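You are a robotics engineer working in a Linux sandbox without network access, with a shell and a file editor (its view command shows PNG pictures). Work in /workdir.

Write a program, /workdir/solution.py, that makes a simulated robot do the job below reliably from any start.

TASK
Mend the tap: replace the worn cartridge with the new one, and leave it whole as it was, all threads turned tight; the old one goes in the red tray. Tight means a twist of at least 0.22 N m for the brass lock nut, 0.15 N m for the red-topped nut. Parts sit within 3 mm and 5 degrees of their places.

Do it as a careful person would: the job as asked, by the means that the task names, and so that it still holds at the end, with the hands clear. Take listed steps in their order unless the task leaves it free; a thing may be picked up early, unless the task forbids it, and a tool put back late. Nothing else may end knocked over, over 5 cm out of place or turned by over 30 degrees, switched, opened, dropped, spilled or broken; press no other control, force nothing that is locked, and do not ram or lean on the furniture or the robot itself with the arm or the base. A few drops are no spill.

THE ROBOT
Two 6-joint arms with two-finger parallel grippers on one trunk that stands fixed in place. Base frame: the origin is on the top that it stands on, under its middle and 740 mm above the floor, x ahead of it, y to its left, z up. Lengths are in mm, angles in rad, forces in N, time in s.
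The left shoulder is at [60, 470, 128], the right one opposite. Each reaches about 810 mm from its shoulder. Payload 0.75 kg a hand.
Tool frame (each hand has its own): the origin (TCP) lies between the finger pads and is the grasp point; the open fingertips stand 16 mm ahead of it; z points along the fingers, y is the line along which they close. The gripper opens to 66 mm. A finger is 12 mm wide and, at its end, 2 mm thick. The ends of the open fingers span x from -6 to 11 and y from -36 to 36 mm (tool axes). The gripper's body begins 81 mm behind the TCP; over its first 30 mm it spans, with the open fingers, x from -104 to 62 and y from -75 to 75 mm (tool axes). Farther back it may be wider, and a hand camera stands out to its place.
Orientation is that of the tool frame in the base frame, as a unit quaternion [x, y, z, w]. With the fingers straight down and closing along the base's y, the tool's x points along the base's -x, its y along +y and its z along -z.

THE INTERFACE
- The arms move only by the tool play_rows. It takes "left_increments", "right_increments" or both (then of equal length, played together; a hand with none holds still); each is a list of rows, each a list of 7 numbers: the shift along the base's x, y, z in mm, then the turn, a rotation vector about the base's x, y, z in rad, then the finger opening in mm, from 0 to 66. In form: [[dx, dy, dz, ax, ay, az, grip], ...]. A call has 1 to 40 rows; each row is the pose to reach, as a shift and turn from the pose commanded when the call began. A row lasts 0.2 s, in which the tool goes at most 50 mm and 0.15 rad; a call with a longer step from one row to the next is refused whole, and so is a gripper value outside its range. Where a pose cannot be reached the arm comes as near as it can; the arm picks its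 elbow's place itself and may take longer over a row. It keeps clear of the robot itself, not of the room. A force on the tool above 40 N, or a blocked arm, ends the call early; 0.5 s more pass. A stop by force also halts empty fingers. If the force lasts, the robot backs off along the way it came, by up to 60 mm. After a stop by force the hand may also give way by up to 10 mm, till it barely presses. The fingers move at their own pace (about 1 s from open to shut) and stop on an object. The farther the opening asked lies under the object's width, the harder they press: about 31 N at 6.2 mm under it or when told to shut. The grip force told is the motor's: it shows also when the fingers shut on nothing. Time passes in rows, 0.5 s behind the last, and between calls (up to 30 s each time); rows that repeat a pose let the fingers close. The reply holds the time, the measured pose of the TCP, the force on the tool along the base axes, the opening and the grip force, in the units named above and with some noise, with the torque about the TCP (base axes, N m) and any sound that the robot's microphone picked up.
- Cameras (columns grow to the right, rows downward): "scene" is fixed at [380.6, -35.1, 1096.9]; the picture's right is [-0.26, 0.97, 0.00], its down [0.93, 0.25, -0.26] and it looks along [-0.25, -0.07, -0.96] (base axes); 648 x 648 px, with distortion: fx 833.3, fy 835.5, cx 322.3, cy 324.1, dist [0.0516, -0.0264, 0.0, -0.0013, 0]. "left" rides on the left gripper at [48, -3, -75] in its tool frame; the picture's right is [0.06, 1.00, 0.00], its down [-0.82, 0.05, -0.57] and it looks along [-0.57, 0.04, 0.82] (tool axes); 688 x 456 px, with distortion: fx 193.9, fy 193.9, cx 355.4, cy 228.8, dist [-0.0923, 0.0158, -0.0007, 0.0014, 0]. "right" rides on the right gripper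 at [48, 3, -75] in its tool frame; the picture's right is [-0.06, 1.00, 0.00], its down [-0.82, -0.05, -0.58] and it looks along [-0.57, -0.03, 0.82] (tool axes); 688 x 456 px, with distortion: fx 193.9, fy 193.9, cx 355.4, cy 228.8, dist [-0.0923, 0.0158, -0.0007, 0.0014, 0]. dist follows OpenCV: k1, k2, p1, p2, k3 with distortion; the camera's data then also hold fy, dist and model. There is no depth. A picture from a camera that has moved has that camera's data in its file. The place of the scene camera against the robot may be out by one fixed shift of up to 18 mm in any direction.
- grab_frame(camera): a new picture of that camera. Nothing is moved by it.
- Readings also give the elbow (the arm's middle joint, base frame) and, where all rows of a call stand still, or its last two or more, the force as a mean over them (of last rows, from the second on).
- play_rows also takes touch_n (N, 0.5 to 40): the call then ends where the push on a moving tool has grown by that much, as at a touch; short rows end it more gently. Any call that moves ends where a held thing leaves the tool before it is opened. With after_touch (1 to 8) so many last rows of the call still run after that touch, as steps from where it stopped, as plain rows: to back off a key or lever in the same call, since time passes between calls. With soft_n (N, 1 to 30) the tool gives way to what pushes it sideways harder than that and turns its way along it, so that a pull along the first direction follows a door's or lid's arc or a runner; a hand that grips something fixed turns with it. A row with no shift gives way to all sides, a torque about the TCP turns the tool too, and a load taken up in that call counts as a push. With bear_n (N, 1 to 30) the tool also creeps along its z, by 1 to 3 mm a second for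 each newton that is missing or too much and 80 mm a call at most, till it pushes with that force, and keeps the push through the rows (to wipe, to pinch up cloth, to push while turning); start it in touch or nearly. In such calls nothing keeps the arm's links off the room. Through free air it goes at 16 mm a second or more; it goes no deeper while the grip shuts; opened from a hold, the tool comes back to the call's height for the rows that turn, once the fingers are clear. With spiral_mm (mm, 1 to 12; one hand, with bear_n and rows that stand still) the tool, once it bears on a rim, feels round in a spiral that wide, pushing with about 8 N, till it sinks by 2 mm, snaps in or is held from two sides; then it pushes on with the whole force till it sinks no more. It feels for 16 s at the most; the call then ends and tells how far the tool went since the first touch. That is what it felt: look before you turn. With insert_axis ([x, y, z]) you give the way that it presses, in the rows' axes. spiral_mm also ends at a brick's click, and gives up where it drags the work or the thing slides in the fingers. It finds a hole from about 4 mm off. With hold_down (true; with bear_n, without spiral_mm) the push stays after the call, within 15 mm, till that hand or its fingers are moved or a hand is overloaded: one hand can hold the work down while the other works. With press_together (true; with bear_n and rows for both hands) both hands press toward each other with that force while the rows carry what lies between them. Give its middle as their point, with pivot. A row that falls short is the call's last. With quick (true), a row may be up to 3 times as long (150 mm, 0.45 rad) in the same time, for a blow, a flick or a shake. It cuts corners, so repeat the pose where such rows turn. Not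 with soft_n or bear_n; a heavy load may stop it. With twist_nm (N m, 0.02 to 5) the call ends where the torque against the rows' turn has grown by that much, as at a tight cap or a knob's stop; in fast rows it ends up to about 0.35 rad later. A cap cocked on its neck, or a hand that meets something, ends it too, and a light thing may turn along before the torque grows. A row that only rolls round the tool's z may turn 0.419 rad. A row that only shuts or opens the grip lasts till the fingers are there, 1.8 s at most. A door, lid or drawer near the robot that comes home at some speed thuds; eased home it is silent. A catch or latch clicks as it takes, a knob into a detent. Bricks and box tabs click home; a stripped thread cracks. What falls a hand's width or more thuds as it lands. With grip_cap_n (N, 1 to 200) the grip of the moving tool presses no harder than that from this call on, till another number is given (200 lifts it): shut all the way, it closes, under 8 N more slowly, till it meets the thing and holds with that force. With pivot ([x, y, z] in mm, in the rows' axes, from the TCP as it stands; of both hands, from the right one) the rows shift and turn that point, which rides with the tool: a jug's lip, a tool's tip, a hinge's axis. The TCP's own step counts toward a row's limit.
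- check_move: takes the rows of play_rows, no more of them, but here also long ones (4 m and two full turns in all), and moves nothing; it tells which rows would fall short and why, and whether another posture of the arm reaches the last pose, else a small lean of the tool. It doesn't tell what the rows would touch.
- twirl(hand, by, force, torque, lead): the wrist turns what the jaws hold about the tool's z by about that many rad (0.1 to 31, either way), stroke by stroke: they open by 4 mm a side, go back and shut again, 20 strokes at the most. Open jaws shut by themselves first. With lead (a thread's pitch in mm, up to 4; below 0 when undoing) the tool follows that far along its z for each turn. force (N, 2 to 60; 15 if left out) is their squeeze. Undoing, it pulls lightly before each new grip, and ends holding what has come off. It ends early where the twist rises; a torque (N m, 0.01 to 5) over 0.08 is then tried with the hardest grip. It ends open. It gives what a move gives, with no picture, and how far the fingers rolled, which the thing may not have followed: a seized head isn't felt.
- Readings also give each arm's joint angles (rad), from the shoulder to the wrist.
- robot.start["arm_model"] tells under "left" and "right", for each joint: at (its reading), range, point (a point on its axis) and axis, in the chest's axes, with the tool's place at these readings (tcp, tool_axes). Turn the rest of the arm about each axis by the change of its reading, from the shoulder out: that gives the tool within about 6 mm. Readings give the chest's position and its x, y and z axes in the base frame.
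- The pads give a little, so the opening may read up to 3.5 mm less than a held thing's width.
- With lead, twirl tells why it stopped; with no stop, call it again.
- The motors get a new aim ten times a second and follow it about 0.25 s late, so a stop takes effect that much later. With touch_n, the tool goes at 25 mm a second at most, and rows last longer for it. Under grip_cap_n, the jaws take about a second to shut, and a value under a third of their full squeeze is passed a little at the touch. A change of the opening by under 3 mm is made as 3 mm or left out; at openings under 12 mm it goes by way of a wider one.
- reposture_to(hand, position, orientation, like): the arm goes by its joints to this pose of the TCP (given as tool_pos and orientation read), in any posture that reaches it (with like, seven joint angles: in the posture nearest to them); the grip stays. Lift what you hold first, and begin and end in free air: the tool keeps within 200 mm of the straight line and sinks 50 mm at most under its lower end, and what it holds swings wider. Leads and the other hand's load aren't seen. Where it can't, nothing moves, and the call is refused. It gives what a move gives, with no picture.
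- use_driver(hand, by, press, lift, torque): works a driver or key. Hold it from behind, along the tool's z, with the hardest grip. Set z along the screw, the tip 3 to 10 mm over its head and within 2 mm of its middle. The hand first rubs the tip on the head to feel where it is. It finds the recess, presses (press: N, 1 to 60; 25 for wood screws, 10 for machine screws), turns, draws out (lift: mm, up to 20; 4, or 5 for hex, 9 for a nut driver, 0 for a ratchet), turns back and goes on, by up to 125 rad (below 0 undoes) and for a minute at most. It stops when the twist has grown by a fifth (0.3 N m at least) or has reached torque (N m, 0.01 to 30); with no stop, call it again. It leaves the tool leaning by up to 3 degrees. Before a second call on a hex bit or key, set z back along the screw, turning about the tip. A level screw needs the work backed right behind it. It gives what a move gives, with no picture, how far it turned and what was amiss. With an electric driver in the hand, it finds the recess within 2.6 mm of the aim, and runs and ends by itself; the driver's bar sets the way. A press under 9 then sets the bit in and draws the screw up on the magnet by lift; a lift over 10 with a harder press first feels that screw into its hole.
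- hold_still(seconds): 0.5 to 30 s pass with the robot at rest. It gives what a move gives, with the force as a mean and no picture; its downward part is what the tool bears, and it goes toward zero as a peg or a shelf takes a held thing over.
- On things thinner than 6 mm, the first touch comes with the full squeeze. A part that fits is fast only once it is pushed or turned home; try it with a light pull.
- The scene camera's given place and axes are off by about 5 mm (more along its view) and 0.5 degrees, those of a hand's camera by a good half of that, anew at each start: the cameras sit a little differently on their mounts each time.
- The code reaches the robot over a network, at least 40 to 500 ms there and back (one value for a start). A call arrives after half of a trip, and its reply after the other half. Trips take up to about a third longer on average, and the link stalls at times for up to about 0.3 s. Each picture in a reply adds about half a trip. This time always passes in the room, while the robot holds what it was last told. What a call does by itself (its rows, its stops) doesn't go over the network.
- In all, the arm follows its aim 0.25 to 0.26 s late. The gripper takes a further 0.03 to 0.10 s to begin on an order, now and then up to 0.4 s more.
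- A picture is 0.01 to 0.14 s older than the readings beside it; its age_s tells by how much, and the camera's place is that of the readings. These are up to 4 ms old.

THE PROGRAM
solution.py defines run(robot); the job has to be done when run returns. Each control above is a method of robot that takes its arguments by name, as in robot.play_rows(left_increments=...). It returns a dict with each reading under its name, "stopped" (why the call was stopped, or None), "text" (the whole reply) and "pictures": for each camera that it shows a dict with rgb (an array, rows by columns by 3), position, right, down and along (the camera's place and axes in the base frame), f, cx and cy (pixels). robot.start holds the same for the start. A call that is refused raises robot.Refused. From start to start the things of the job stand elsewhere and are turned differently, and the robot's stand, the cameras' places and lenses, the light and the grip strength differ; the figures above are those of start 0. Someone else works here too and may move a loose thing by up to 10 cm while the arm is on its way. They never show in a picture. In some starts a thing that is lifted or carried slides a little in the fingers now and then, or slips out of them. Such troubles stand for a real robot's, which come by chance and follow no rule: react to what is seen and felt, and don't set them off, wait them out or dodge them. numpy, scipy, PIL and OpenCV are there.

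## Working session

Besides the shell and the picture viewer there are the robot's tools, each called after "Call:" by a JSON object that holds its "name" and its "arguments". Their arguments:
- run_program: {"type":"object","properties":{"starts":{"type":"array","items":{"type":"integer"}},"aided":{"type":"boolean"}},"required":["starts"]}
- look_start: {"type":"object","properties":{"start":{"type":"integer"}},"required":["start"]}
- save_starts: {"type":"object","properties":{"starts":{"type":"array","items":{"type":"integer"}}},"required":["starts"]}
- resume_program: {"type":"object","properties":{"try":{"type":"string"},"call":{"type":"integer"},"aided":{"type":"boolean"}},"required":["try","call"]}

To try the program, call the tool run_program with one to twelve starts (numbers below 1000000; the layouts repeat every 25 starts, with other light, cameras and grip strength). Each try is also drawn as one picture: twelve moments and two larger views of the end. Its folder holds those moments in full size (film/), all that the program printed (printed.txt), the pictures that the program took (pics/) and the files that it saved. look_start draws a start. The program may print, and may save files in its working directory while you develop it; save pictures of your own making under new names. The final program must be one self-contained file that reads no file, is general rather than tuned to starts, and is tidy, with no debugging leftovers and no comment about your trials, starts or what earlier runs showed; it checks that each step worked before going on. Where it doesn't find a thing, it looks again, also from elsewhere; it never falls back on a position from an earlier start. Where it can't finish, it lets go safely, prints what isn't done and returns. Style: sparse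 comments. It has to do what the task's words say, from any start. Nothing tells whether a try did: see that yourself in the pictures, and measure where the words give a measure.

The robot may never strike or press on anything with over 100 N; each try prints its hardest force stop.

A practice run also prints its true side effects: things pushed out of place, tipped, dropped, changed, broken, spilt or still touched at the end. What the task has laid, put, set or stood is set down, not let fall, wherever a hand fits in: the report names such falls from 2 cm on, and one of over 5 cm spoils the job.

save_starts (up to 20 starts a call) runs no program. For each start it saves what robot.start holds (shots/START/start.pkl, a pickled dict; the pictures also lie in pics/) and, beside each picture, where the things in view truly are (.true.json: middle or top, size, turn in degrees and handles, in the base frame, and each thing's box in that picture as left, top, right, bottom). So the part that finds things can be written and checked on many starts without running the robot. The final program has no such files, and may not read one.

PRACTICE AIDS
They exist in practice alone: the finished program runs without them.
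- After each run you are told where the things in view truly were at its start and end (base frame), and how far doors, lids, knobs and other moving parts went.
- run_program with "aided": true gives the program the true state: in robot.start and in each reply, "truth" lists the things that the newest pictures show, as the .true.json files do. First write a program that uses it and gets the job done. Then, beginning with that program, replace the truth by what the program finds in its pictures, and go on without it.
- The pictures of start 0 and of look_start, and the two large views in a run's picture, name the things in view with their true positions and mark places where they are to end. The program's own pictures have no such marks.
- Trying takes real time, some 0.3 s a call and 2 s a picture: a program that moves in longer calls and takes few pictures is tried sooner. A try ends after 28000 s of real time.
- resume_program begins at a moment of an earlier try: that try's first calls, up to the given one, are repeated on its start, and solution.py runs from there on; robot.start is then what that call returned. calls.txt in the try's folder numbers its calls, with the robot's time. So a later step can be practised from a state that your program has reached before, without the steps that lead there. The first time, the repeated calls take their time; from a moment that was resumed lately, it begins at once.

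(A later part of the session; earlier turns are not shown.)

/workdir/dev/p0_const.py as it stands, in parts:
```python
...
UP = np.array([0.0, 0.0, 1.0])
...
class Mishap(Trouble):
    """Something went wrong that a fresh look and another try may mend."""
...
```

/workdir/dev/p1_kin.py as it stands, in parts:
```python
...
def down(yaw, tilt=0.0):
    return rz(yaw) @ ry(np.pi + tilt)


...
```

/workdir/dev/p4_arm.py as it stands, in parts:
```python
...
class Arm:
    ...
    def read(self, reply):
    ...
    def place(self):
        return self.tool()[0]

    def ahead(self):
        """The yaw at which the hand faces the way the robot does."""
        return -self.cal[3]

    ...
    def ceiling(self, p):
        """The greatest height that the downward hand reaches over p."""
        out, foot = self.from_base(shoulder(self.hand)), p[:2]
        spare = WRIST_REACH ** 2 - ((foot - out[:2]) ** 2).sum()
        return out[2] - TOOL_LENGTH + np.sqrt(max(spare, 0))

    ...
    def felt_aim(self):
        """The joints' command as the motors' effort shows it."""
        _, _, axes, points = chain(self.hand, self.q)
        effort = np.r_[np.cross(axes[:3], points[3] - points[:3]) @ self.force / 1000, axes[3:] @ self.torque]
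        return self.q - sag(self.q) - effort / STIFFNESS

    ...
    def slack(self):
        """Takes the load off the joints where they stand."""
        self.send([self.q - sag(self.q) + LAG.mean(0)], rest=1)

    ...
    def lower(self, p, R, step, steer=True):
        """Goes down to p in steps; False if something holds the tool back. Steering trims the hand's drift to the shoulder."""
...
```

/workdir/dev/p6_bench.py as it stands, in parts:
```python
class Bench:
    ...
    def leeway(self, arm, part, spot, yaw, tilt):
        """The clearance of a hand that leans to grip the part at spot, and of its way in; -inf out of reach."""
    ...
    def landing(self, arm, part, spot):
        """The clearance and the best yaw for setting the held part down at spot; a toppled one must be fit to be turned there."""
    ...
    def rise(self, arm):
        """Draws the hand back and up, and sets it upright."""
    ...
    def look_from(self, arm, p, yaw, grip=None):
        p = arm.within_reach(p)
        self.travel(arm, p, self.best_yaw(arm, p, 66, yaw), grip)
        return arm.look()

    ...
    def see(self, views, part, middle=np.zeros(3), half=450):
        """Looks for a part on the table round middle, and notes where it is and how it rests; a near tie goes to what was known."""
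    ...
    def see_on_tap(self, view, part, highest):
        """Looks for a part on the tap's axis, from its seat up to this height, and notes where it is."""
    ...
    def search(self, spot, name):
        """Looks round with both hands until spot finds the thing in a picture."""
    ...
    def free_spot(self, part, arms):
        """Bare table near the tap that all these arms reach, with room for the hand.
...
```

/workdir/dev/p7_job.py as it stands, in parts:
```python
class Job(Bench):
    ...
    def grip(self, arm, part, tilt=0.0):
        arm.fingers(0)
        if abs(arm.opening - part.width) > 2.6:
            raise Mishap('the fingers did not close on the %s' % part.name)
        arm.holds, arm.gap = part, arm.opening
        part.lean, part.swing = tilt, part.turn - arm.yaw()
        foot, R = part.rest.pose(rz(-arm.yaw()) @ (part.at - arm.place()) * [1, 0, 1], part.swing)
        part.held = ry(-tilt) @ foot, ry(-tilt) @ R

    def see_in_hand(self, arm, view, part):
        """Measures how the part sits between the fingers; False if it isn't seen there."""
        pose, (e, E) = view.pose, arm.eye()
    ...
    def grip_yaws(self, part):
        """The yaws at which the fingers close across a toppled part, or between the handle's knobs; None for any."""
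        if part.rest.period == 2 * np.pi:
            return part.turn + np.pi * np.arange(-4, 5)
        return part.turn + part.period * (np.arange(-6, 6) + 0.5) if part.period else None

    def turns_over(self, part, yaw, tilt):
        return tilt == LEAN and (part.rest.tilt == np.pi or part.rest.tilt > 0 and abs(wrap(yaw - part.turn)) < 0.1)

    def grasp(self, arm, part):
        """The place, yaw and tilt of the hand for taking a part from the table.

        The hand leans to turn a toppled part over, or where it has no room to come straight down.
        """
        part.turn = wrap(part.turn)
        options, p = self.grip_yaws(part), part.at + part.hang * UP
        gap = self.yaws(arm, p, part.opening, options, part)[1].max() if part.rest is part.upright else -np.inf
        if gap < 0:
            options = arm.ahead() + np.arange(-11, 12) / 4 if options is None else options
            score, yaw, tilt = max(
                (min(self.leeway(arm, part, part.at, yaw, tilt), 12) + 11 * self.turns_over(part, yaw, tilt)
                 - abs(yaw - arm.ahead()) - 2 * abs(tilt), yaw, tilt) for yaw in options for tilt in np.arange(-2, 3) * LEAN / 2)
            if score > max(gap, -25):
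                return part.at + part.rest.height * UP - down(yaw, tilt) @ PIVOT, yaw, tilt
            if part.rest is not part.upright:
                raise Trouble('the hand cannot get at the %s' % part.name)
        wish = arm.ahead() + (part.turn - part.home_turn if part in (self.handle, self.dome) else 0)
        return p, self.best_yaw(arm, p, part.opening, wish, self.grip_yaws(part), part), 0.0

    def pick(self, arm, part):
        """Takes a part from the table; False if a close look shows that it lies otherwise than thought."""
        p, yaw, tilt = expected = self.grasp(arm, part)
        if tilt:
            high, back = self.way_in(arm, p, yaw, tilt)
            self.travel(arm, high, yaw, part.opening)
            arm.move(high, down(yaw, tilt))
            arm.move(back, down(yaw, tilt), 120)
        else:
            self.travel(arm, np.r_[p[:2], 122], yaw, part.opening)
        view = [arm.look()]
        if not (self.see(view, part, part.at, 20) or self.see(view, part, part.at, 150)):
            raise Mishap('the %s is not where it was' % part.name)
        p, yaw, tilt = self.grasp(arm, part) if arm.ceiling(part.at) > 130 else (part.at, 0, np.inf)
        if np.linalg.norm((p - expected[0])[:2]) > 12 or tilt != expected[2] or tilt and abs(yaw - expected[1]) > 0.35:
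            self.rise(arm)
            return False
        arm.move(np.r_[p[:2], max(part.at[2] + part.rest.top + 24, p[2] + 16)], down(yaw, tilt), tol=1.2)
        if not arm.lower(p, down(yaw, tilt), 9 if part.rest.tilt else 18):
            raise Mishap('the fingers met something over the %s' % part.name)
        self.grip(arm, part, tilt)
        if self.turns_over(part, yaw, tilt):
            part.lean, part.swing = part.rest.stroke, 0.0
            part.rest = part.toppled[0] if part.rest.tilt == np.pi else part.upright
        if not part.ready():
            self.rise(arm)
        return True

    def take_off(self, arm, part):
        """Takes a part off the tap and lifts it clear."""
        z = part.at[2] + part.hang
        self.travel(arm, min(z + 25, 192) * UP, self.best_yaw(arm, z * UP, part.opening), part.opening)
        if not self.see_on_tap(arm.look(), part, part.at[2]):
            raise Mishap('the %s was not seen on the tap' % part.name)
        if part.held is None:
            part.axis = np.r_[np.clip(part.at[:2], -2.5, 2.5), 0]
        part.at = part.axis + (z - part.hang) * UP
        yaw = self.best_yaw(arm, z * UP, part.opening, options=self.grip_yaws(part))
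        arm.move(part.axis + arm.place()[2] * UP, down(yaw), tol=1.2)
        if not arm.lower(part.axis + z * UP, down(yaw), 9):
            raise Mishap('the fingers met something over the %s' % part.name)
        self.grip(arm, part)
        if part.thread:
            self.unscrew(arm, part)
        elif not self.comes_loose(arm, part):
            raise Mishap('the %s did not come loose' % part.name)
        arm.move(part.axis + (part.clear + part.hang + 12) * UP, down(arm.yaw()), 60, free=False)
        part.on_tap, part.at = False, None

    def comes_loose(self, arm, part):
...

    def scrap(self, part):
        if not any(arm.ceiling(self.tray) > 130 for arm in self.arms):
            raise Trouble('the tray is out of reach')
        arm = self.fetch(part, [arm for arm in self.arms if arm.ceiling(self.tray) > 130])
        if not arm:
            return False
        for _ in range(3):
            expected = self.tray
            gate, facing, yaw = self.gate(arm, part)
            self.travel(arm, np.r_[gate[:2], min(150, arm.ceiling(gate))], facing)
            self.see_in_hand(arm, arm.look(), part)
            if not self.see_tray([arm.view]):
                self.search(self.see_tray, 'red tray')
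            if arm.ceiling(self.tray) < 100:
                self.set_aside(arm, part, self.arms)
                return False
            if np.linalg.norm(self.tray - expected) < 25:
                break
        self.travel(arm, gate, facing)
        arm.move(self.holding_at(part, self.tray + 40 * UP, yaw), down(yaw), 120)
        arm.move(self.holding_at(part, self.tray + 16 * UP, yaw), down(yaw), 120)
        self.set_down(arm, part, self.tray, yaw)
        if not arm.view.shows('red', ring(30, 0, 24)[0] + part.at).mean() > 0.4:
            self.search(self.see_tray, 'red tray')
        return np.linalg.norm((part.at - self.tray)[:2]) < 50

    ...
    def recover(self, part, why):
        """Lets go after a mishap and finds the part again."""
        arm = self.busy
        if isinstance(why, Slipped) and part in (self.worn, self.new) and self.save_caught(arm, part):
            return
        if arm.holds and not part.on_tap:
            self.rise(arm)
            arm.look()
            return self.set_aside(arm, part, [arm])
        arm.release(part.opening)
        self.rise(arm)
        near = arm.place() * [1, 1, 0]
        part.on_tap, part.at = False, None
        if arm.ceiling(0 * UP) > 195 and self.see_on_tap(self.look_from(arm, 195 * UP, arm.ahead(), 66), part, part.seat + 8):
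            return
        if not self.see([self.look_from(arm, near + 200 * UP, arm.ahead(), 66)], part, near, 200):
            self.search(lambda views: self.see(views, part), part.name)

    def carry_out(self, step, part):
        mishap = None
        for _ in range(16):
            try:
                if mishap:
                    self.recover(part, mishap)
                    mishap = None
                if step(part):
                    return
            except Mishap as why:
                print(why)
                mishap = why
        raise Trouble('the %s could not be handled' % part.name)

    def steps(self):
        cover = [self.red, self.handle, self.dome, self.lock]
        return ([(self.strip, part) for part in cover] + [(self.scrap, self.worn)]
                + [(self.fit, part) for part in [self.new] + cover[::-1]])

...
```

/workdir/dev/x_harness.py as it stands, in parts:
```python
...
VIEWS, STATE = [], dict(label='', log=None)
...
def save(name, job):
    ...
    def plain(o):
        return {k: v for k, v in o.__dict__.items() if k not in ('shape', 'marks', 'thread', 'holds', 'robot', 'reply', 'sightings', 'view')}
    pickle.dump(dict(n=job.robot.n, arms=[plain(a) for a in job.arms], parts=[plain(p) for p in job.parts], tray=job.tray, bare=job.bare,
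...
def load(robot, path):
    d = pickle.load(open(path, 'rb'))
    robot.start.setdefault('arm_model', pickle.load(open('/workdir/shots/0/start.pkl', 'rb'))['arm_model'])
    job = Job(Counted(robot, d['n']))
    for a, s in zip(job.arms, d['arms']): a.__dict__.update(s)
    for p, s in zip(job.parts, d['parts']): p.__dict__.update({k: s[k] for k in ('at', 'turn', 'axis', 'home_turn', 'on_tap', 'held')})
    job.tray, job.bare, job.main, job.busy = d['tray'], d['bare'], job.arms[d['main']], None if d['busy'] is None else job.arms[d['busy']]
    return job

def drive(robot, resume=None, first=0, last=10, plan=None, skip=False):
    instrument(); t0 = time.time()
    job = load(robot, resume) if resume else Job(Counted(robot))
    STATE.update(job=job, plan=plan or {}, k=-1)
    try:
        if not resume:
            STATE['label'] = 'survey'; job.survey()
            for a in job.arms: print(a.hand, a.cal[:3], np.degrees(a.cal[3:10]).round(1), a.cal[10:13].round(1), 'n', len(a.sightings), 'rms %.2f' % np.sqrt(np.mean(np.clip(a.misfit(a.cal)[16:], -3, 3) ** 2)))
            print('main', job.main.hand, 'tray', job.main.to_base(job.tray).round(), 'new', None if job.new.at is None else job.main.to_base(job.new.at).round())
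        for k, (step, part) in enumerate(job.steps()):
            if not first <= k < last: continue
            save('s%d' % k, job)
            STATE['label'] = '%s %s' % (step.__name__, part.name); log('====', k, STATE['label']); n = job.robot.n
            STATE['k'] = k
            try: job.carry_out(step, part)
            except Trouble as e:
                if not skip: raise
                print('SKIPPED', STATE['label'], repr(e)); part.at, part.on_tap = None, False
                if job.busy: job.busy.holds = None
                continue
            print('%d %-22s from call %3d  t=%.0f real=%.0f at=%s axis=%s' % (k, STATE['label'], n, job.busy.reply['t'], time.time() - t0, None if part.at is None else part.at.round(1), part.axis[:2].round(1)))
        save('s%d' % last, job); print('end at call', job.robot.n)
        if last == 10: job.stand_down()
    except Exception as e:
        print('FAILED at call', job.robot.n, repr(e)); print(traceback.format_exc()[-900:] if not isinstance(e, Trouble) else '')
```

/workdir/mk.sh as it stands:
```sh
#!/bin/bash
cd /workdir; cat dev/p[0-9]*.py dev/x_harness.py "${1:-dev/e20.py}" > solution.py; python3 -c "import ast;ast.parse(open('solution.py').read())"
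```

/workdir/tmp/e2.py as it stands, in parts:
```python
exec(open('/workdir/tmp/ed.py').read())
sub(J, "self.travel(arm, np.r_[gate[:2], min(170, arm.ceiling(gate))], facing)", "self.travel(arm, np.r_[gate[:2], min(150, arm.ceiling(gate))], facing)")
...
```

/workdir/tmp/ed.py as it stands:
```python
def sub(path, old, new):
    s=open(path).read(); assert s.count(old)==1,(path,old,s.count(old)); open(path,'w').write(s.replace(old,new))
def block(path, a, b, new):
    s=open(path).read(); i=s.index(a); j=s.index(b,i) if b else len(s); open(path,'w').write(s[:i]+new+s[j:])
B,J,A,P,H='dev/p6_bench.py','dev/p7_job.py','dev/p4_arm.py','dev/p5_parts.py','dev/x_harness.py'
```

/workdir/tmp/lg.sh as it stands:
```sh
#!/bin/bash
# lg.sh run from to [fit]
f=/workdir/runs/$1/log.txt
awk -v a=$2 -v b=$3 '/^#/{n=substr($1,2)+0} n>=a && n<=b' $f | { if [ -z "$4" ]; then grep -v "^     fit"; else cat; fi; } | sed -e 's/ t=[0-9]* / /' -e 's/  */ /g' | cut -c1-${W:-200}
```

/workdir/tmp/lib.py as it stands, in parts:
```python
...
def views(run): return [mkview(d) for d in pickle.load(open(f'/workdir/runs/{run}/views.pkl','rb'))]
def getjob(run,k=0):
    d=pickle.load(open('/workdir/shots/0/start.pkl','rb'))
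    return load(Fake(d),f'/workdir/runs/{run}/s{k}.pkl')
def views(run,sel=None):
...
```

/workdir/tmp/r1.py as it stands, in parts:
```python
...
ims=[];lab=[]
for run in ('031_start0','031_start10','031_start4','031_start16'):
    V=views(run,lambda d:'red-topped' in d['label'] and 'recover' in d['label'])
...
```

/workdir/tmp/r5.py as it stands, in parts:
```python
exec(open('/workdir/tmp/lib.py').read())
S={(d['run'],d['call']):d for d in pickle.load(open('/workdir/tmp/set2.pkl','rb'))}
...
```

```bash
cd /workdir; python3 - <<'E'
exec(open('/workdir/tmp/ed.py').read())
sub(J,'''abs(yaw - expected[1]) > 0.35:
            self.rise(arm)
''','''abs(yaw - expected[1]) > 0.35:
            if expected[2]:
                self.rise(arm)
''')
sub(J,'''    def scrap(self, part):
''','''    def in_tray(self, part):
        return part.at is not None and np.linalg.norm((part.at - self.tray)[:2]) < 58

    def scrap(self, part):
        if self.in_tray(part):
            return True
''')
sub(J,"return np.linalg.norm((part.at - self.tray)[:2]) < 50","return self.in_tray(part)")
sub(H,"return {k: v for k, v in o.__dict__.items() if k not in ('shape', 'marks', 'thread', 'holds', 'robot', 'reply', 'sightings', 'view')}",
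 "return dict({k: v for k, v in o.__dict__.items() if k not in ('shape', 'marks', 'thread', 'holds', 'robot', 'reply', 'sightings', 'view', 'rest', 'upright', 'toppled')}, **({'rest_k': ([o.upright] + o.toppled).index(o.rest)} if hasattr(o, 'rest') else {}))")
sub(H,"    job.tray, job.bare, job.main,","    for p, s in zip(job.parts, d['parts']): p.rest = ([p.upright] + p.toppled)[s.get('rest_k', 0)]\n    job.tray, job.bare, job.main,")
sub(H,"def drive(robot, resume=None, first=0, last=10, plan=None, skip=False):","def drive(robot, resume=None, first=0, last=10, plan=None, skip=False, lost=None):")
sub(H,"    try:\n        if not resume:","""    try:
        if lost:
            for a in job.arms: a.read(robot.start); a.aim = a.felt_aim(); a.grip = a.opening
            job.busy = [a for a in job.arms if a.hand == lost[0]][0]; job.robot.n = lost[1]; STATE['label'] = 'lost'
            job.recover(job.steps()[first][1], Mishap('lost'))
        if not resume:""")
E
for r in 0 4 10 12 14 15 16 7; do echo start $r; grep -v "^right\|^left\|^main" runs/031_start$r/printed.txt | grep "injected slip\|^[0-9]\|SKIPPED" | cut -c1-110; done
```

```text
start 0
  #85 move<travel<look_from injected slip ['heard: thud']
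SKIPPED strip red-topped nut Trouble('the red-topped nut was not found')
  #137 move<travel<look_from injected slip ['heard: thud']
1 strip cross handle     from call 123  t=257 real=272 at=[  79.5 -210.6   -0. ] axis=[1.  0.1]
  #157 move<travel<look_from injected slip ['heard: thud']
SKIPPED strip dome cover Trouble('the dome cover was not found')
  #252 move<travel<look_from injected slip ['heard: thud']
3 strip lock nut         from call 196  t=453 real=457 at=[  82.6 -155.1    0. ] axis=[0.8 0.4]
  #282 lower<set_down<scrap injected slip 
4 scrap worn cartridge   from call 261  t=495 real=496 at=[-13.1 173.5  10.2] axis=[-0.   0.1]
  #300 move<travel<put_on injected slip 
SKIPPED fit new cartridge Trouble('the new cartridge was not found')
start 4
  #88 move<travel<look_from injected slip ['heard: thud']
SKIPPED strip red-topped nut Trouble('the red-topped nut was not found')
  #140 move<travel<look_from injected slip 
1 strip cross handle     from call 126  t=305 real=333 at=[  58.8 -139.4   -1.2] axis=[ 0.4 -0. ]
  #185 move<travel<look_from injected slip 
2 strip dome cover       from call 173  t=368 real=395 at=[-150.6 -140.8   -0.6] axis=[-0.7  0.9]
  #280 move<travel<look_from injected slip ['heard: thud']
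3 strip lock nut         from call 218  t=489 real=524 at=[  35.  -230.    -0.1] axis=[0.1 0.5]
  #309 lower<set_down<scrap injected slip 
SKIPPED scrap worn cartridge Trouble('the worn cartridge was not found')
  #401 lower<put_on<fit injected slip 
5 fit new cartridge      from call 377  t=680 real=708 at=[-0.3 -0.3 75.9] axis=[0. 0.]
start 10
  #81 move<travel<look_from injected slip ['heard: thud']
SKIPPED strip red-topped nut Trouble('the red-topped nut was not found')
  #136 move<travel<set_down injected slip 
SKIPPED strip cross handle Trouble('the right arm was stopped: injected slip')
  #152 move<travel<set_down injected slip 
SKIPPED strip dome cover Trouble('the right arm was stopped: injected slip')
  #202 move<take_off<fetch injected slip 
3 strip lock nut         from call 152  t=606 real=605 at=[-101.3 -109.7   -1.3] axis=[0.8 0.2]
  #317 move<travel<look_from injected slip ['heard: thud']
4 scrap worn cartridge   from call 302  t=696 real=676 at=[ 62.1 192.3   4.7] axis=[-0.6  0.8]
  #374 lower<put_on<fit injected slip 
5 fit new cartridge      from call 351  t=745 real=713 at=[-0.4  0.3 76.2] axis=[0. 0.]
start 12
  #79 move<travel<look_from injected slip ['heard: thud']
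0 strip red-topped nut   from call  37  t=178 real=182 at=[-149.   -30.5   -0. ] axis=[-0.   0.1]
  #100 move<travel<look_from injected slip 
SKIPPED strip cross handle Trouble('the right arm was stopped: injected slip')
  #111 move<travel<look_from injected slip 
SKIPPED strip dome cover Trouble('the right arm was stopped: injected slip')
  #164 move<travel<look_from injected slip ['heard: thud']
3 strip lock nut         from call 111  t=342 real=344 at=[-49.9 -91.1  -0.1] axis=[ 0.4 -0.1]
  #187 move<travel<look_from injected slip 
SKIPPED scrap worn cartridge Trouble('the worn cartridge was not found')
  #239 move<travel<put_on injected slip 
SKIPPED fit new cartridge Trouble('the right arm was stopped: injected slip')
start 14
  #89 move<travel<look_from injected slip ['heard: thud']
0 strip red-topped nut   from call  41  t=208 real=226 at=[ -18.7 -111.1   -0. ] axis=[-0.3  0. ]
  #112 move<travel<set_down injected slip ['heard: thud']
1 strip cross handle     from call  97  t=250 real=269 at=[-104.1 -138.2   -0. ] axis=[ 0.3 -0.1]
  #136 move<travel<set_down injected slip ['heard: thud']
2 strip dome cover       from call 120  t=293 real=312 at=[  36.2 -166.1    0. ] axis=[-0.6 -0. ]
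  #225 move<travel<look_from injected slip ['heard: thud']
SKIPPED strip lock nut Trouble('the lock nut was not found')
  #275 move<travel<look_from injected slip 
SKIPPED scrap worn cartridge Trouble('the worn cartridge was not found')
  #337 move<put_on<fit injected slip 
SKIPPED fit new cartridge Trouble('the new cartridge was not found')
start 15
  #95 move<travel<look_from injected slip ['heard: thud']
0 strip red-topped nut   from call  41  t=201 real=208 at=[109.2 -69.6  -0. ] axis=[-0.3 -0.4]
  #116 move<travel<look_from injected slip ['heard: thud']
1 strip cross handle     from call 104  t=236 real=243 at=[ -45.7 -167.8   -0. ] axis=[-0.  -0.2]
  #138 move<travel<set_down injected slip ['heard: thud']
2 strip dome cover       from call 124  t=270 real=278 at=[  93.7 -220.9    0. ] axis=[-1.3 -0.7]
  #197 move<take_off<fetch injected slip ['heard: thud']
3 strip lock nut         from call 146  t=574 real=565 at=[  61.  -129.2    0.3] axis=[-0.8 -0.6]
  #346 move<travel<set_down injected slip ['heard: thud']
4 scrap worn cartridge   from call 329  t=656 real=637 at=[ 86.3 223.    4. ] axis=[-0.3  0.1]
  #396 move<travel<put_on injected slip ['heard: thud']
SKIPPED fit new cartridge Trouble('the new cartridge was not found')
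start 16
  #98 move<travel<look_from injected slip ['heard: thud']
0 strip red-topped nut   from call  41  t=206 real=219 at=[ -22.9 -130.1   -0. ] axis=[-0.5 -0.3]
  #124 move<travel<set_down injected slip 
SKIPPED strip cross handle Trouble('the right arm was stopped: injected slip')
  #139 move<travel<look_from injected slip ['heard: thud']
SKIPPED strip dome cover Trouble('the dome cover was not found')
  #234 move<travel<look_from injected slip ['heard: thud']
3 strip lock nut         from call 176  t=451 real=462 at=[ -62.8 -136.4   -0.1] axis=[0.6 0.1]
  #262 move<travel<set_down injected slip 
4 scrap worn cartridge   from call 243  t=545 real=566 at=[ -8.5 244.5   4.4] axis=[0.6 0.4]
  #320 lower<put_on<fit injected slip 
5 fit new cartridge      from call 304  t=642 real=661 at=[-0.3  0.4 76.5] axis=[0. 0.]
start 7
  #88 move<travel<look_from injected slip ['heard: thud']
0 strip red-topped nut   from call  37  t=177 real=191 at=[136.4 -99.   -0. ] axis=[-0.  -0.3]
  #112 move<travel<set_down injected slip ['heard: thud']
1 strip cross handle     from call  96  t=225 real=243 at=[-161.4 -137.4   -0.1] axis=[ 0.4 -0.2]
  #141 move<travel<set_down injected slip ['heard: thud']
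2 strip dome cover       from call 126  t=267 real=281 at=[  39.9 -245.4   -0. ] axis=[-0.6 -0.2]
  #202 move<take_off<fetch injected slip 
SKIPPED strip lock nut Trouble('the lock nut could not be handled')
SKIPPED scrap worn cartridge Trouble('the right arm was stopped: stopped in row 5 (right hand): the held thing
  #339 lower<put_on<fit injected slip ['heard: thud', 'stops so far: 1, the hardest at 49 N']
SKIPPED fit new cartridge Trouble('the right arm was stopped: stopped in row 4 (right hand): the force on the 
```

```bash
cd /workdir; cat > tmp/r6.py <<'E'
exec(open('/workdir/tmp/lib.py').read())
import time
def log(*a): L.append(' '.join(map(str,a)))
for run,k,name in (('031_start0',0,'red'),('031_start4',0,'red'),('031_start10',0,'red'),('031_start0',2,'dome'),('031_start14',3,'lock'),('031_start15',5,'new'),('031_start12',1,'handle'),('030_start13',1,'handle'),('031_start4',4,'worn'),('031_start22',3,'lock'),('031_start11',3,'lock')):
    j=getjob(run,k); part=getattr(j,name)
    V=views(run,lambda d:part.name in d['label'] and 'recover' in d['label'])
    print('==',run,name,len(V))
    for v in V[:7]:
        part.at,part.on_tap,part.rest=None,False,part.upright; L=[]; t=time.time()
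        ok=j.see([v],part); print('  ',v.call,L[-1],'%.1fs'%(time.time()-t),end=' ')
        if ok:
            arm=[a for a in sorted(j.arms,key=lambda a:a is not j.main) if a.ceiling(part.at)>140][0]; t=time.time()
            try:
                p,yaw,tilt=j.grasp(arm,part); print('grasp',arm.hand,'yaw %.2f tilt %.2f gap %.1f'%(yaw,tilt,j.leeway(arm,part,part.at,yaw,tilt)),j.turns_over(part,yaw,tilt),end=' ')
                part.lean,part.swing=tilt,part.turn-yaw
                if j.turns_over(part,yaw,tilt):
                    part.lean, part.swing = part.rest.stroke, 0.0
                    part.rest = part.toppled[0] if part.rest.tilt == np.pi else part.upright
                s=j.free_spot(part,[arm]); print('spot',s[:2],np.round(j.landing(arm,part,s),2),'%.1fs'%(time.time()-t),end='')
            except Trouble as e: print(repr(e),end='')
        print()
E
timeout 560 python3 tmp/r6.py
```

```text
== 031_start0 red 14
   90    see red-topped nut 0.42 0.1s 
   93    see red-topped nut 0.50 [ 62.3 -59.   -0. ] tilt 3.14 turn 0.00 0.1s grasp right yaw -0.76 tilt 0.66 gap -5.6 True spot [-100. -130.] [18.6  -0.26] 1.1s
   96    see red-topped nut 0.70 [ 60.6 -57.8  -0. ] tilt 1.57 turn 2.35 0.2s grasp right yaw -0.79 tilt 0.00 gap -8.3 False spot [120. -90.] [18.81  1.99] 0.2s
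   98    see red-topped nut 0.42 0.1s 
   100    see red-topped nut 0.76 [ 60.6 -58.9  -0. ] tilt 1.57 turn 2.35 0.1s grasp right yaw -0.80 tilt 0.00 gap -7.5 False spot [120. -90.] [18.81  1.99] 0.2s
   102    see red-topped nut 0.49 [ 63.6 -56.8  -0. ] tilt 3.14 turn 2.35 0.1s grasp right yaw -0.76 tilt 0.66 gap -6.2 True spot [-100. -130.] [18.6  -0.26] 1.0s
   105    see red-topped nut 0.42 0.1s 
== 031_start4 red 14
   94    see red-topped nut 0.45 [ 74.5 -90.5  -0. ] tilt 3.14 turn 0.00 0.1s grasp right yaw -0.51 tilt 0.66 gap 19.9 True spot [ 120. -140.] [18.25 -0.01] 0.8s
   97    see red-topped nut 0.86 [ 73.8 -92.5   0. ] tilt 1.57 turn -1.38 0.1s grasp right yaw -1.38 tilt 0.00 gap 15.2 False spot [  60. -140.] [26.   -0.26] 0.1s
   100    see red-topped nut 0.99 [ 73.9 -92.9   0. ] tilt 1.57 turn -1.38 0.1s grasp right yaw -1.38 tilt 0.00 gap 15.6 False spot [  60. -140.] [26.   -0.26] 0.1s
   102    see red-topped nut 0.83 [ 75.2 -92.8  -0. ] tilt 1.57 turn -1.42 0.1s grasp right yaw -1.42 tilt 0.00 gap 14.3 False spot [  60. -140.] [26.   -0.26] 0.1s
   104    see red-topped nut 0.80 [ 73.6 -94.2  -0. ] tilt 1.57 turn -1.43 0.1s grasp right yaw -1.43 tilt 0.00 gap 14.9 False spot [  60. -140.] [26.   -0.26] 0.1s
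   106    see red-topped nut 0.87 [ 73.8 -92.6  -0. ] tilt 1.57 turn -1.37 0.1s grasp right yaw -1.37 tilt 0.66 gap 15.3 True spot [  60. -140.] [38.97  1.74] 0.0s
   108    see red-topped nut 0.42 0.1s 
== 031_start10 red 14
   86    see red-topped nut 0.70 [-35.9 -21.   13.5] tilt 1.57 turn -1.21 0.1s Trouble('the hand cannot get at the red-topped nut')
   89    see red-topped nut 0.76 [-36.7 -20.2  13.5] tilt 1.57 turn -1.23 0.1s Trouble('the hand cannot get at the red-topped nut')
   92    see red-topped nut 0.86 [-37.1 -18.8  13.5] tilt 1.57 turn -1.27 0.1s Trouble('the hand cannot get at the red-topped nut')
   94    see red-topped nut 0.86 [-37.2 -19.7  13.5] tilt 1.57 turn -1.27 0.1s Trouble('the hand cannot get at the red-topped nut')
   96    see red-topped nut 0.42 0.1s 
   98    see red-topped nut 0.42 0.1s 
   100    see red-topped nut 0.59 [-37.6 -21.5  13.5] tilt 1.57 turn -1.21 0.1s Trouble('the hand cannot get at the red-topped nut')
== 031_start0 dome 14
   163    see dome cover 0.63 [-33.8 -99.9  -0.1] tilt 1.57 turn -1.04 0.2s grasp right yaw -1.04 tilt 0.66 gap -1.7 True spot [-100. -110.] [31.01 -0.01] 0.1s
   166    see dome cover 0.42 0.1s 
   169    see dome cover 0.54 [-33.  -98.2  -0.1] tilt 1.57 turn -1.06 0.2s grasp right yaw -1.06 tilt 0.66 gap -2.1 True spot [-100. -110.] [31.01 -0.01] 0.1s
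   171    see dome cover 0.62 [-34.7 -98.7  -0. ] tilt 1.57 turn -4.17 0.3s grasp right yaw -1.03 tilt 0.00 gap 4.2 False spot [130. -80.] [22.03  1.99] 0.3s
   173    see dome cover 0.42 0.3s 
   175    see dome cover 0.42 0.1s 
   177    see dome cover 0.42 0.1s 
== 031_start14 lock 14
   231    see lock nut 0.42 0.1s 
   234    see lock nut 0.74 [-106.8 -331.3   -0.1] tilt 1.57 turn -2.72 0.1s grasp right yaw 0.43 tilt 0.00 gap -8.1 False spot [ 110. -230.] [26.58  1.74] 0.5s
   237    see lock nut 0.42 0.1s 
   239    see lock nut 0.74 [-106.9 -330.7   -0.1] tilt 1.57 turn -2.74 0.1s grasp right yaw 0.41 tilt 0.00 gap -7.4 False spot [ 110. -230.] [26.58  1.74] 0.5s
   241    see lock nut 0.42 0.1s 
   243    see lock nut 0.42 0.1s 
   246    see lock nut 0.51 [-100.3 -328.2   -0. ] tilt 1.57 turn -5.86 0.2s grasp right yaw 0.43 tilt 0.66 gap -7.9 True spot [ -50. -230.] [18.55  0.74] 0.1s
== 031_start15 new 42
   404    see new cartridge 0.71 [ -24.7 -246.7   -0.1] tilt 1.57 turn -0.47 0.2s grasp right yaw -0.47 tilt 0.66 gap 14.5 True spot [-140. -130.] [33.95  0.25] 0.0s
   407    see new cartridge 0.54 [ -23.9 -247.4   -0.1] tilt 1.57 turn -0.46 0.1s grasp right yaw -0.46 tilt 0.66 gap 14.0 True spot [-140. -130.] [33.95  0.25] 0.0s
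   410    see new cartridge 0.76 [ -24.4 -247.6   -0.1] tilt 1.57 turn -0.48 0.1s grasp right yaw -0.48 tilt 0.66 gap 12.9 True spot [-140. -130.] [33.95  0.25] 0.0s
   412    see new cartridge 0.73 [ -23.9 -246.6   -0.1] tilt 1.57 turn -0.48 0.1s grasp right yaw -0.48 tilt 0.66 gap 13.1 True spot [-140. -130.] [33.95  0.25] 0.0s
   420    see new cartridge 0.76 [ -24.2 -247.    -0.1] tilt 1.57 turn -0.47 0.2s grasp right yaw -0.47 tilt 0.66 gap 13.6 True spot [-140. -130.] [33.95  0.25] 0.0s
   423    see new cartridge 0.79 [ -24.1 -246.9   -0.1] tilt 1.57 turn -0.48 0.1s grasp right yaw -0.48 tilt 0.66 gap 12.8 True spot [-140. -130.] [33.95  0.25] 0.0s
   426    see new cartridge 0.84 [ -24.2 -247.1   -0.1] tilt 1.57 turn -0.46 0.1s grasp right yaw -0.46 tilt 0.66 gap 14.6 True spot [-140. -130.] [33.95  0.25] 0.0s
== 031_start12 handle 0
== 030_start13 handle 3
   131    see cross handle 0.47 [ -3.7 169.5  -0. ] tilt 0.00 turn -0.32 1.6s grasp left yaw -1.10 tilt 0.00 gap -17.0 False spot [-50. 140.] [21.36  0.5 ] 0.0s
   134    see cross handle 0.70 [ -2.5 171.8   0. ] tilt 3.14 turn -0.28 2.1s grasp left yaw -2.64 tilt 0.66 gap -10.1 True spot [-150.  190.] [18.52 -2.75] 1.2s
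   438    see cross handle 0.42 1.7s 
== 031_start4 worn 14
   344    see worn cartridge 0.42 0.0s 
   348    see worn cartridge 0.96 [-166.2   88.6   -0. ] tilt 1.57 turn -2.22 0.1s grasp left yaw 0.92 tilt 0.33 gap -1.4 False spot [-150.  180.] [21.83  0.5 ] 0.5s
   351    see worn cartridge 0.42 0.1s 
   353    see worn cartridge 0.92 [-167.1   88.7   -0. ] tilt 1.57 turn -2.22 0.2s grasp left yaw 0.92 tilt 0.33 gap -1.3 False spot [-150.  180.] [21.83  0.5 ] 0.5s
   355    see worn cartridge 0.42 0.1s 
   358    see worn cartridge 0.42 0.2s 
   360    see worn cartridge 0.90 [-166.1   88.    -0.1] tilt 1.57 turn -2.22 0.1s grasp left yaw 0.93 tilt 0.33 gap -1.8 False spot [-150.  180.] [21.83  0.5 ] 0.5s
== 031_start22 lock 14
   204    see lock nut 0.42 0.1s 
   207    see lock nut 0.65 [175.1 254.1  -0. ] tilt 1.57 turn -1.92 0.3s grasp left yaw -1.92 tilt 0.66 gap -10.6 True spot [-90. 200.] [31.01  0.01] 0.1s
   210    see lock nut 0.42 0.1s 
   212    see lock nut 0.42 0.1s 
   214    see lock nut 0.69 [175.1 254.   -0. ] tilt 1.57 turn -1.93 0.3s grasp left yaw -1.93 tilt 0.66 gap -10.6 True spot [-90. 200.] [31.01  0.01] 0.1s
   216    see lock nut 0.67 [178.4 259.7  -0. ] tilt 1.57 turn 1.21 0.3s grasp left yaw 1.21 tilt 0.66 gap -11.6 True spot [-90. 200.] [31.01  0.01] 0.1s
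   218    see lock nut 0.65 [178.8 261.   -0. ] tilt 1.57 turn 1.26 0.2s grasp left yaw 1.26 tilt 0.66 gap -12.1 True spot [-90. 200.] [31.01  0.01] 0.1s
== 031_start11 lock 14
   236    see lock nut 0.42 0.1s 
   239    see lock nut 0.42 0.1s 
   242    see lock nut 0.42 0.1s 
   244    see lock nut 0.49 [-176.8 -202.5   -0. ] tilt 1.57 turn -0.04 0.1s grasp right yaw -0.04 tilt 0.66 gap -8.6 True spot [ -60. -210.] [22.78 -0.01] 0.1s
   246    see lock nut 0.42 0.1s 
   248    see lock nut 0.42 0.1s 
   251    see lock nut 0.84 [-183.8 -202.3   -0. ] tilt 1.57 turn 3.10 0.2s grasp right yaw -0.05 tilt 0.33 gap -5.4 False spot [  90. -230.] [24.34  2.24] 0.6s
```

```bash
cd /workdir; python3 - <<'E'
exec(open('/workdir/tmp/ed.py').read())
sub(J,'''        if abs(arm.opening - part.width) > 2.6:
            raise Mishap('the fingers did not close on the %s' % part.name)
        arm.holds, arm.gap = part, arm.opening
        part.lean, part.swing = tilt, part.turn - arm.yaw()
''','''        part.lean, part.swing = tilt, part.turn - arm.yaw()
        by_ends = part.rest.tilt == np.pi / 2 and abs(np.sin(part.swing)) > 0.7
        if abs(arm.opening - (part.shape.height - 1 if by_ends else part.width)) > 2.6:
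            raise Mishap('the fingers did not close on the %s' % part.name)
        arm.holds, arm.gap = part, arm.opening
''')
sub(J,'''        """The yaws at which the fingers close across a toppled part, or between the handle's knobs; None for any."""
        if part.rest.period == 2 * np.pi:
            return part.turn + np.pi * np.arange(-4, 5)
''','''        """The yaws at which the fingers close across a lying part or on its ends, or between the handle's knobs; None for any."""
        if part.rest.period == 2 * np.pi:
            return part.turn + np.pi / 2 * np.arange(-6, 7, 1 if part in (self.red, self.dome, self.lock) else 2)
''')
sub(J,"(min(self.leeway(arm, part, part.at, yaw, tilt), 12) + 11 * self.turns_over(part, yaw, tilt)","(min(self.leeway(arm, part, part.at, yaw, tilt), 9) + 8 * self.turns_over(part, yaw, tilt)")
sub(J,'''        if not arm.lower(p, down(yaw, tilt), 9 if part.rest.tilt else 18):
            raise Mishap('the fingers met something over the %s' % part.name)
''','''        if not arm.lower(p, down(yaw, tilt), 7 if part.rest.tilt else 18):
            if not part.rest.tilt or arm.place()[2] - p[2] > 9 + part.width / 5:
                raise Mishap('the fingers met something over the %s' % part.name)
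            arm.slack()
''')
block(J,"        if arm.ceiling(0 * UP) > 195 and self.see_on_tap","    def carry_out",'''        views = [self.look_from(arm, 195 * UP, arm.ahead(), 66)] if arm.ceiling(0 * UP) > 195 else []
        if views and self.see_on_tap(views[0], part, part.seat + 8):
            return
        if not self.see(views + [self.look_from(arm, near + 200 * UP, arm.ahead(), 66)], part):
            self.search(lambda views: self.see(views, part), part.name)

''')
sub(J,"        part.on_tap, part.at = False, None\n        views","        part.on_tap, part.at, part.rest = False, None, part.upright\n        views")
E
timeout 560 python3 tmp/r6.py | grep -v "0.42" | cut -c1-175 | awk '/==/{n=0} n++<3'
cat > dev/e22.py <<'E'


def run(robot):
    drive(robot, '/workdir/runs/031_start15/s5.pkl', 5, 6, lost=('right', 396))
E
./mk.sh dev/e22.py; sed -n 392,400p runs/031_start15/calls.txt | cut -c1-150; tmp/lg.sh 031_start15 394 400 | cut -c1-150
```

```text
== 031_start0 red 14
   93    see red-topped nut 0.50 [ 62.3 -59.   -0. ] tilt 3.14 turn 0.00 0.1s grasp right yaw -0.76 tilt 0.66 gap -5.6 True spot [-100. -130.] [18.6  -0.26] 1.2s
   96    see red-topped nut 0.70 [ 60.6 -57.8  -0. ] tilt 1.57 turn 2.35 0.2s grasp right yaw -0.79 tilt 0.00 gap -8.3 False spot [120. -90.] [18.81  1.99] 0.2s
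== 031_start4 red 14
   94    see red-topped nut 0.45 [ 74.5 -90.5  -0. ] tilt 3.14 turn 0.00 0.1s grasp right yaw -0.26 tilt 0.66 gap 9.9 True spot [ 120. -140.] [18.25 -0.01] 0.9s
   97    see red-topped nut 0.86 [ 73.8 -92.5   0. ] tilt 1.57 turn -1.38 0.1s grasp right yaw -1.38 tilt 0.00 gap 15.2 False spot [  60. -140.] [26.   -0.26] 0.1s
== 031_start10 red 14
   86    see red-topped nut 0.70 [-35.9 -21.   13.5] tilt 1.57 turn -1.21 0.1s Trouble('the hand cannot get at the red-topped nut')
   89    see red-topped nut 0.76 [-36.7 -20.2  13.5] tilt 1.57 turn -1.23 0.1s Trouble('the hand cannot get at the red-topped nut')
== 031_start0 dome 14
   163    see dome cover 0.63 [-33.8 -99.9  -0.1] tilt 1.57 turn -1.04 0.2s grasp right yaw -1.04 tilt 0.66 gap -1.7 True spot [-100. -110.] [31.01 -0.01] 0.1s
   169    see dome cover 0.54 [-33.  -98.2  -0.1] tilt 1.57 turn -1.06 0.2s grasp right yaw 0.51 tilt 0.00 gap 4.1 False spot [ 120. -100.] [18.91  1.24] 0.5s
== 031_start14 lock 14
   234    see lock nut 0.74 [-106.8 -331.3   -0.1] tilt 1.57 turn -2.72 0.2s grasp right yaw 2.00 tilt 0.33 gap 22.4 False spot [ 130. -230.] [19.06 -2.01] 1.0s
   239    see lock nut 0.74 [-106.9 -330.7   -0.1] tilt 1.57 turn -2.74 0.2s grasp right yaw 1.98 tilt 0.33 gap 23.2 False spot [ 130. -230.] [19.06 -2.01] 1.0s
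== 031_start15 new 42
   404    see new cartridge 0.71 [ -24.7 -246.7   -0.1] tilt 1.57 turn -0.47 0.2s grasp right yaw -0.47 tilt 0.66 gap 14.5 True spot [-140. -130.] [33.95  0.25] 0.0s
   407    see new cartridge 0.54 [ -23.9 -247.4   -0.1] tilt 1.57 turn -0.46 0.2s grasp right yaw -0.46 tilt 0.66 gap 14.0 True spot [-140. -130.] [33.95  0.25] 0.0s
== 031_start12 handle 0
== 030_start13 handle 3
   131    see cross handle 0.47 [ -3.7 169.5  -0. ] tilt 0.00 turn -0.32 1.8s grasp left yaw -1.10 tilt 0.00 gap -17.0 False spot [-50. 140.] [21.36  0.5 ] 0.0s
   134    see cross handle 0.70 [ -2.5 171.8   0. ] tilt 3.14 turn -0.28 2.3s grasp left yaw -2.64 tilt 0.66 gap -10.1 True spot [-150.  190.] [18.52 -2.75] 1.4s
== 031_start4 worn 14
   348    see worn cartridge 0.96 [-166.2   88.6   -0. ] tilt 1.57 turn -2.22 0.1s grasp left yaw 0.92 tilt 0.33 gap -1.4 False spot [-150.  180.] [21.83  0.5 ] 0.6s
   353    see worn cartridge 0.92 [-167.1   88.7   -0. ] tilt 1.57 turn -2.22 0.2s grasp left yaw 0.92 tilt 0.33 gap -1.3 False spot [-150.  180.] [21.83  0.5 ] 0.6s
== 031_start22 lock 14
   207    see lock nut 0.65 [175.1 254.1  -0. ] tilt 1.57 turn -1.92 0.3s grasp left yaw -1.92 tilt 0.66 gap -10.6 True spot [-90. 200.] [31.01  0.01] 0.1s
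   214    see lock nut 0.69 [175.1 254.   -0. ] tilt 1.57 turn -1.93 0.3s grasp left yaw -1.93 tilt 0.66 gap -10.6 True spot [-90. 200.] [31.01  0.01] 0.1s
== 031_start11 lock 14
   244    see lock nut 0.49 [-176.8 -202.5   -0. ] tilt 1.57 turn -0.04 0.1s grasp right yaw 1.53 tilt 0.00 gap 19.2 False spot [  80. -230.] [21.72  0.74] 0.7s
   251    see lock nut 0.84 [-183.8 -202.3   -0. ] tilt 1.57 turn 3.10 0.3s grasp right yaw 1.53 tilt 0.00 gap 19.4 False spot [ 120. -220.] [22.78 -1.76] 1.0s
392 677.5 s play_rows
393 679.0 s play_rows
394 680.5 s play_rows
395 682.8 s play_rows
396 684.5 s play_rows
397 685.5 s play_rows
398 686.6 s play_rows
399 687.7 s play_rows
400 689.3 s play_rows
#394 r fingers<grip<pick p=[ -69.7 -226.5 37.8] tilt=[-0.1 -0.3] yaw=1.11 open=30.4 gf=32 F=[0.2 0.1 4.2] Mz=-0.14 dev=[ 8 7 2 -5 -1 7] 
#395 r move<travel<put_on p=[ -68.7 -227.3 154. ] tilt=[-0.1 0.2] yaw=1.11 open=30.4 gf=33 F=[ 1.3 -0.8 -5.6] Mz=0.10 dev=[ 8 -6 -12 -1 3 9] 
#396 r move<travel<put_on p=[ -48.6 -163.1 153.7] tilt=[-0.1 0.1] yaw=0.78 open=0.0 gf=26 F=[-0.4 -7.8 -2.3] Mz=0.13 dev=[ 0 7 -8 0 -1 6] injected sli
#397 r slack<save_caught<recover p=[ -48.4 -162.7 153.5] tilt=[-0.1 0.1] yaw=0.78 open=0.0 gf=27 F=[-0.1 1.8 -0.8] Mz=0.09 dev=[ 1 -4 0 0 1 -1] 
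#398 r fingers<save_caught<recover p=[ -48.3 -162.7 153.6] tilt=[-0.1 0.1] yaw=0.78 open=0.0 gf=26 F=[-0.5 1.2 -1.3] Mz=0.09 dev=[ 1 -4 0 0 0 -1] 
#399 r slack<release<recover p=[ -48.3 -162.7 153.7] tilt=[-0.1 0.1] yaw=0.78 open=0.0 gf=26 F=[-0.6 1.6 -1.2] Mz=0.09 dev=[ 0 -2 -1 0 0 0] 
#400 r fingers<release<recover p=[ -47.8 -163. 154. ] tilt=[-0. 0.] yaw=0.78 open=46.8 gf=0 F=[-0.2 -0.3 -1.5] Mz=0.09 dev=[ 1 -2 0 1 -3 -3] 
```

Call:
{"name": "resume_program", "arguments": {"try": "031_start15", "call": 396, "aided": true}}

```text
start 15: the program ran to its end; ended at 893 s after 150 calls; force stops 0; side effects: tap worn was dropped, not set down; picture: runs/033_start15/film.png
truly, at the start (base frame, mm): new cartridge middle [46.0, -225.0, 44.0], turned 126.0 degrees; cross handle middle [115.0, 0.0, 138.0], turned 90.0 degrees; gold dome cover middle [115.0, 0.0, 99.0], turned 90.0 degrees; red-topped nut top [-135.0, 0.0, 0.0], turned 90.0 degrees; scrap tray top [204.0, 223.0, 4.0], turned 80.0 degrees; red tray middle [204.0, 223.0, 15.0], turned 80.0 degrees
truly, at the end (base frame, mm): new cartridge middle [115.0, 1.0, 120.0], turned 126.0 degrees; cross handle middle [70.0, -168.0, 14.0], turned 72.0 degrees; brass lock nut middle [177.0, -128.0, 15.0], turned -148.0 degrees; gold dome cover middle [206.0, -218.0, 20.0], turned -88.0 degrees; red-topped nut top [-135.0, 0.0, 0.0], turned 90.0 degrees; worn cartridge middle [202.0, 223.0, 48.0], turned 89.0 degrees; scrap tray top [205.0, 222.0, 4.0], turned 80.0 degrees; red tray middle [205.0, 222.0, 15.0], turned 80.0 degrees; tap leaflet middle [-285.0, 46.0, 133.0], turned 71.0 degrees
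the new cartridge does not sit in its place
the new cartridge does not sit in its place
5 fit new cartridge      from call 404  t=893 real=184 at=[-0.3  0.1 77. ] axis=[0. 0.]
end at call 546
```

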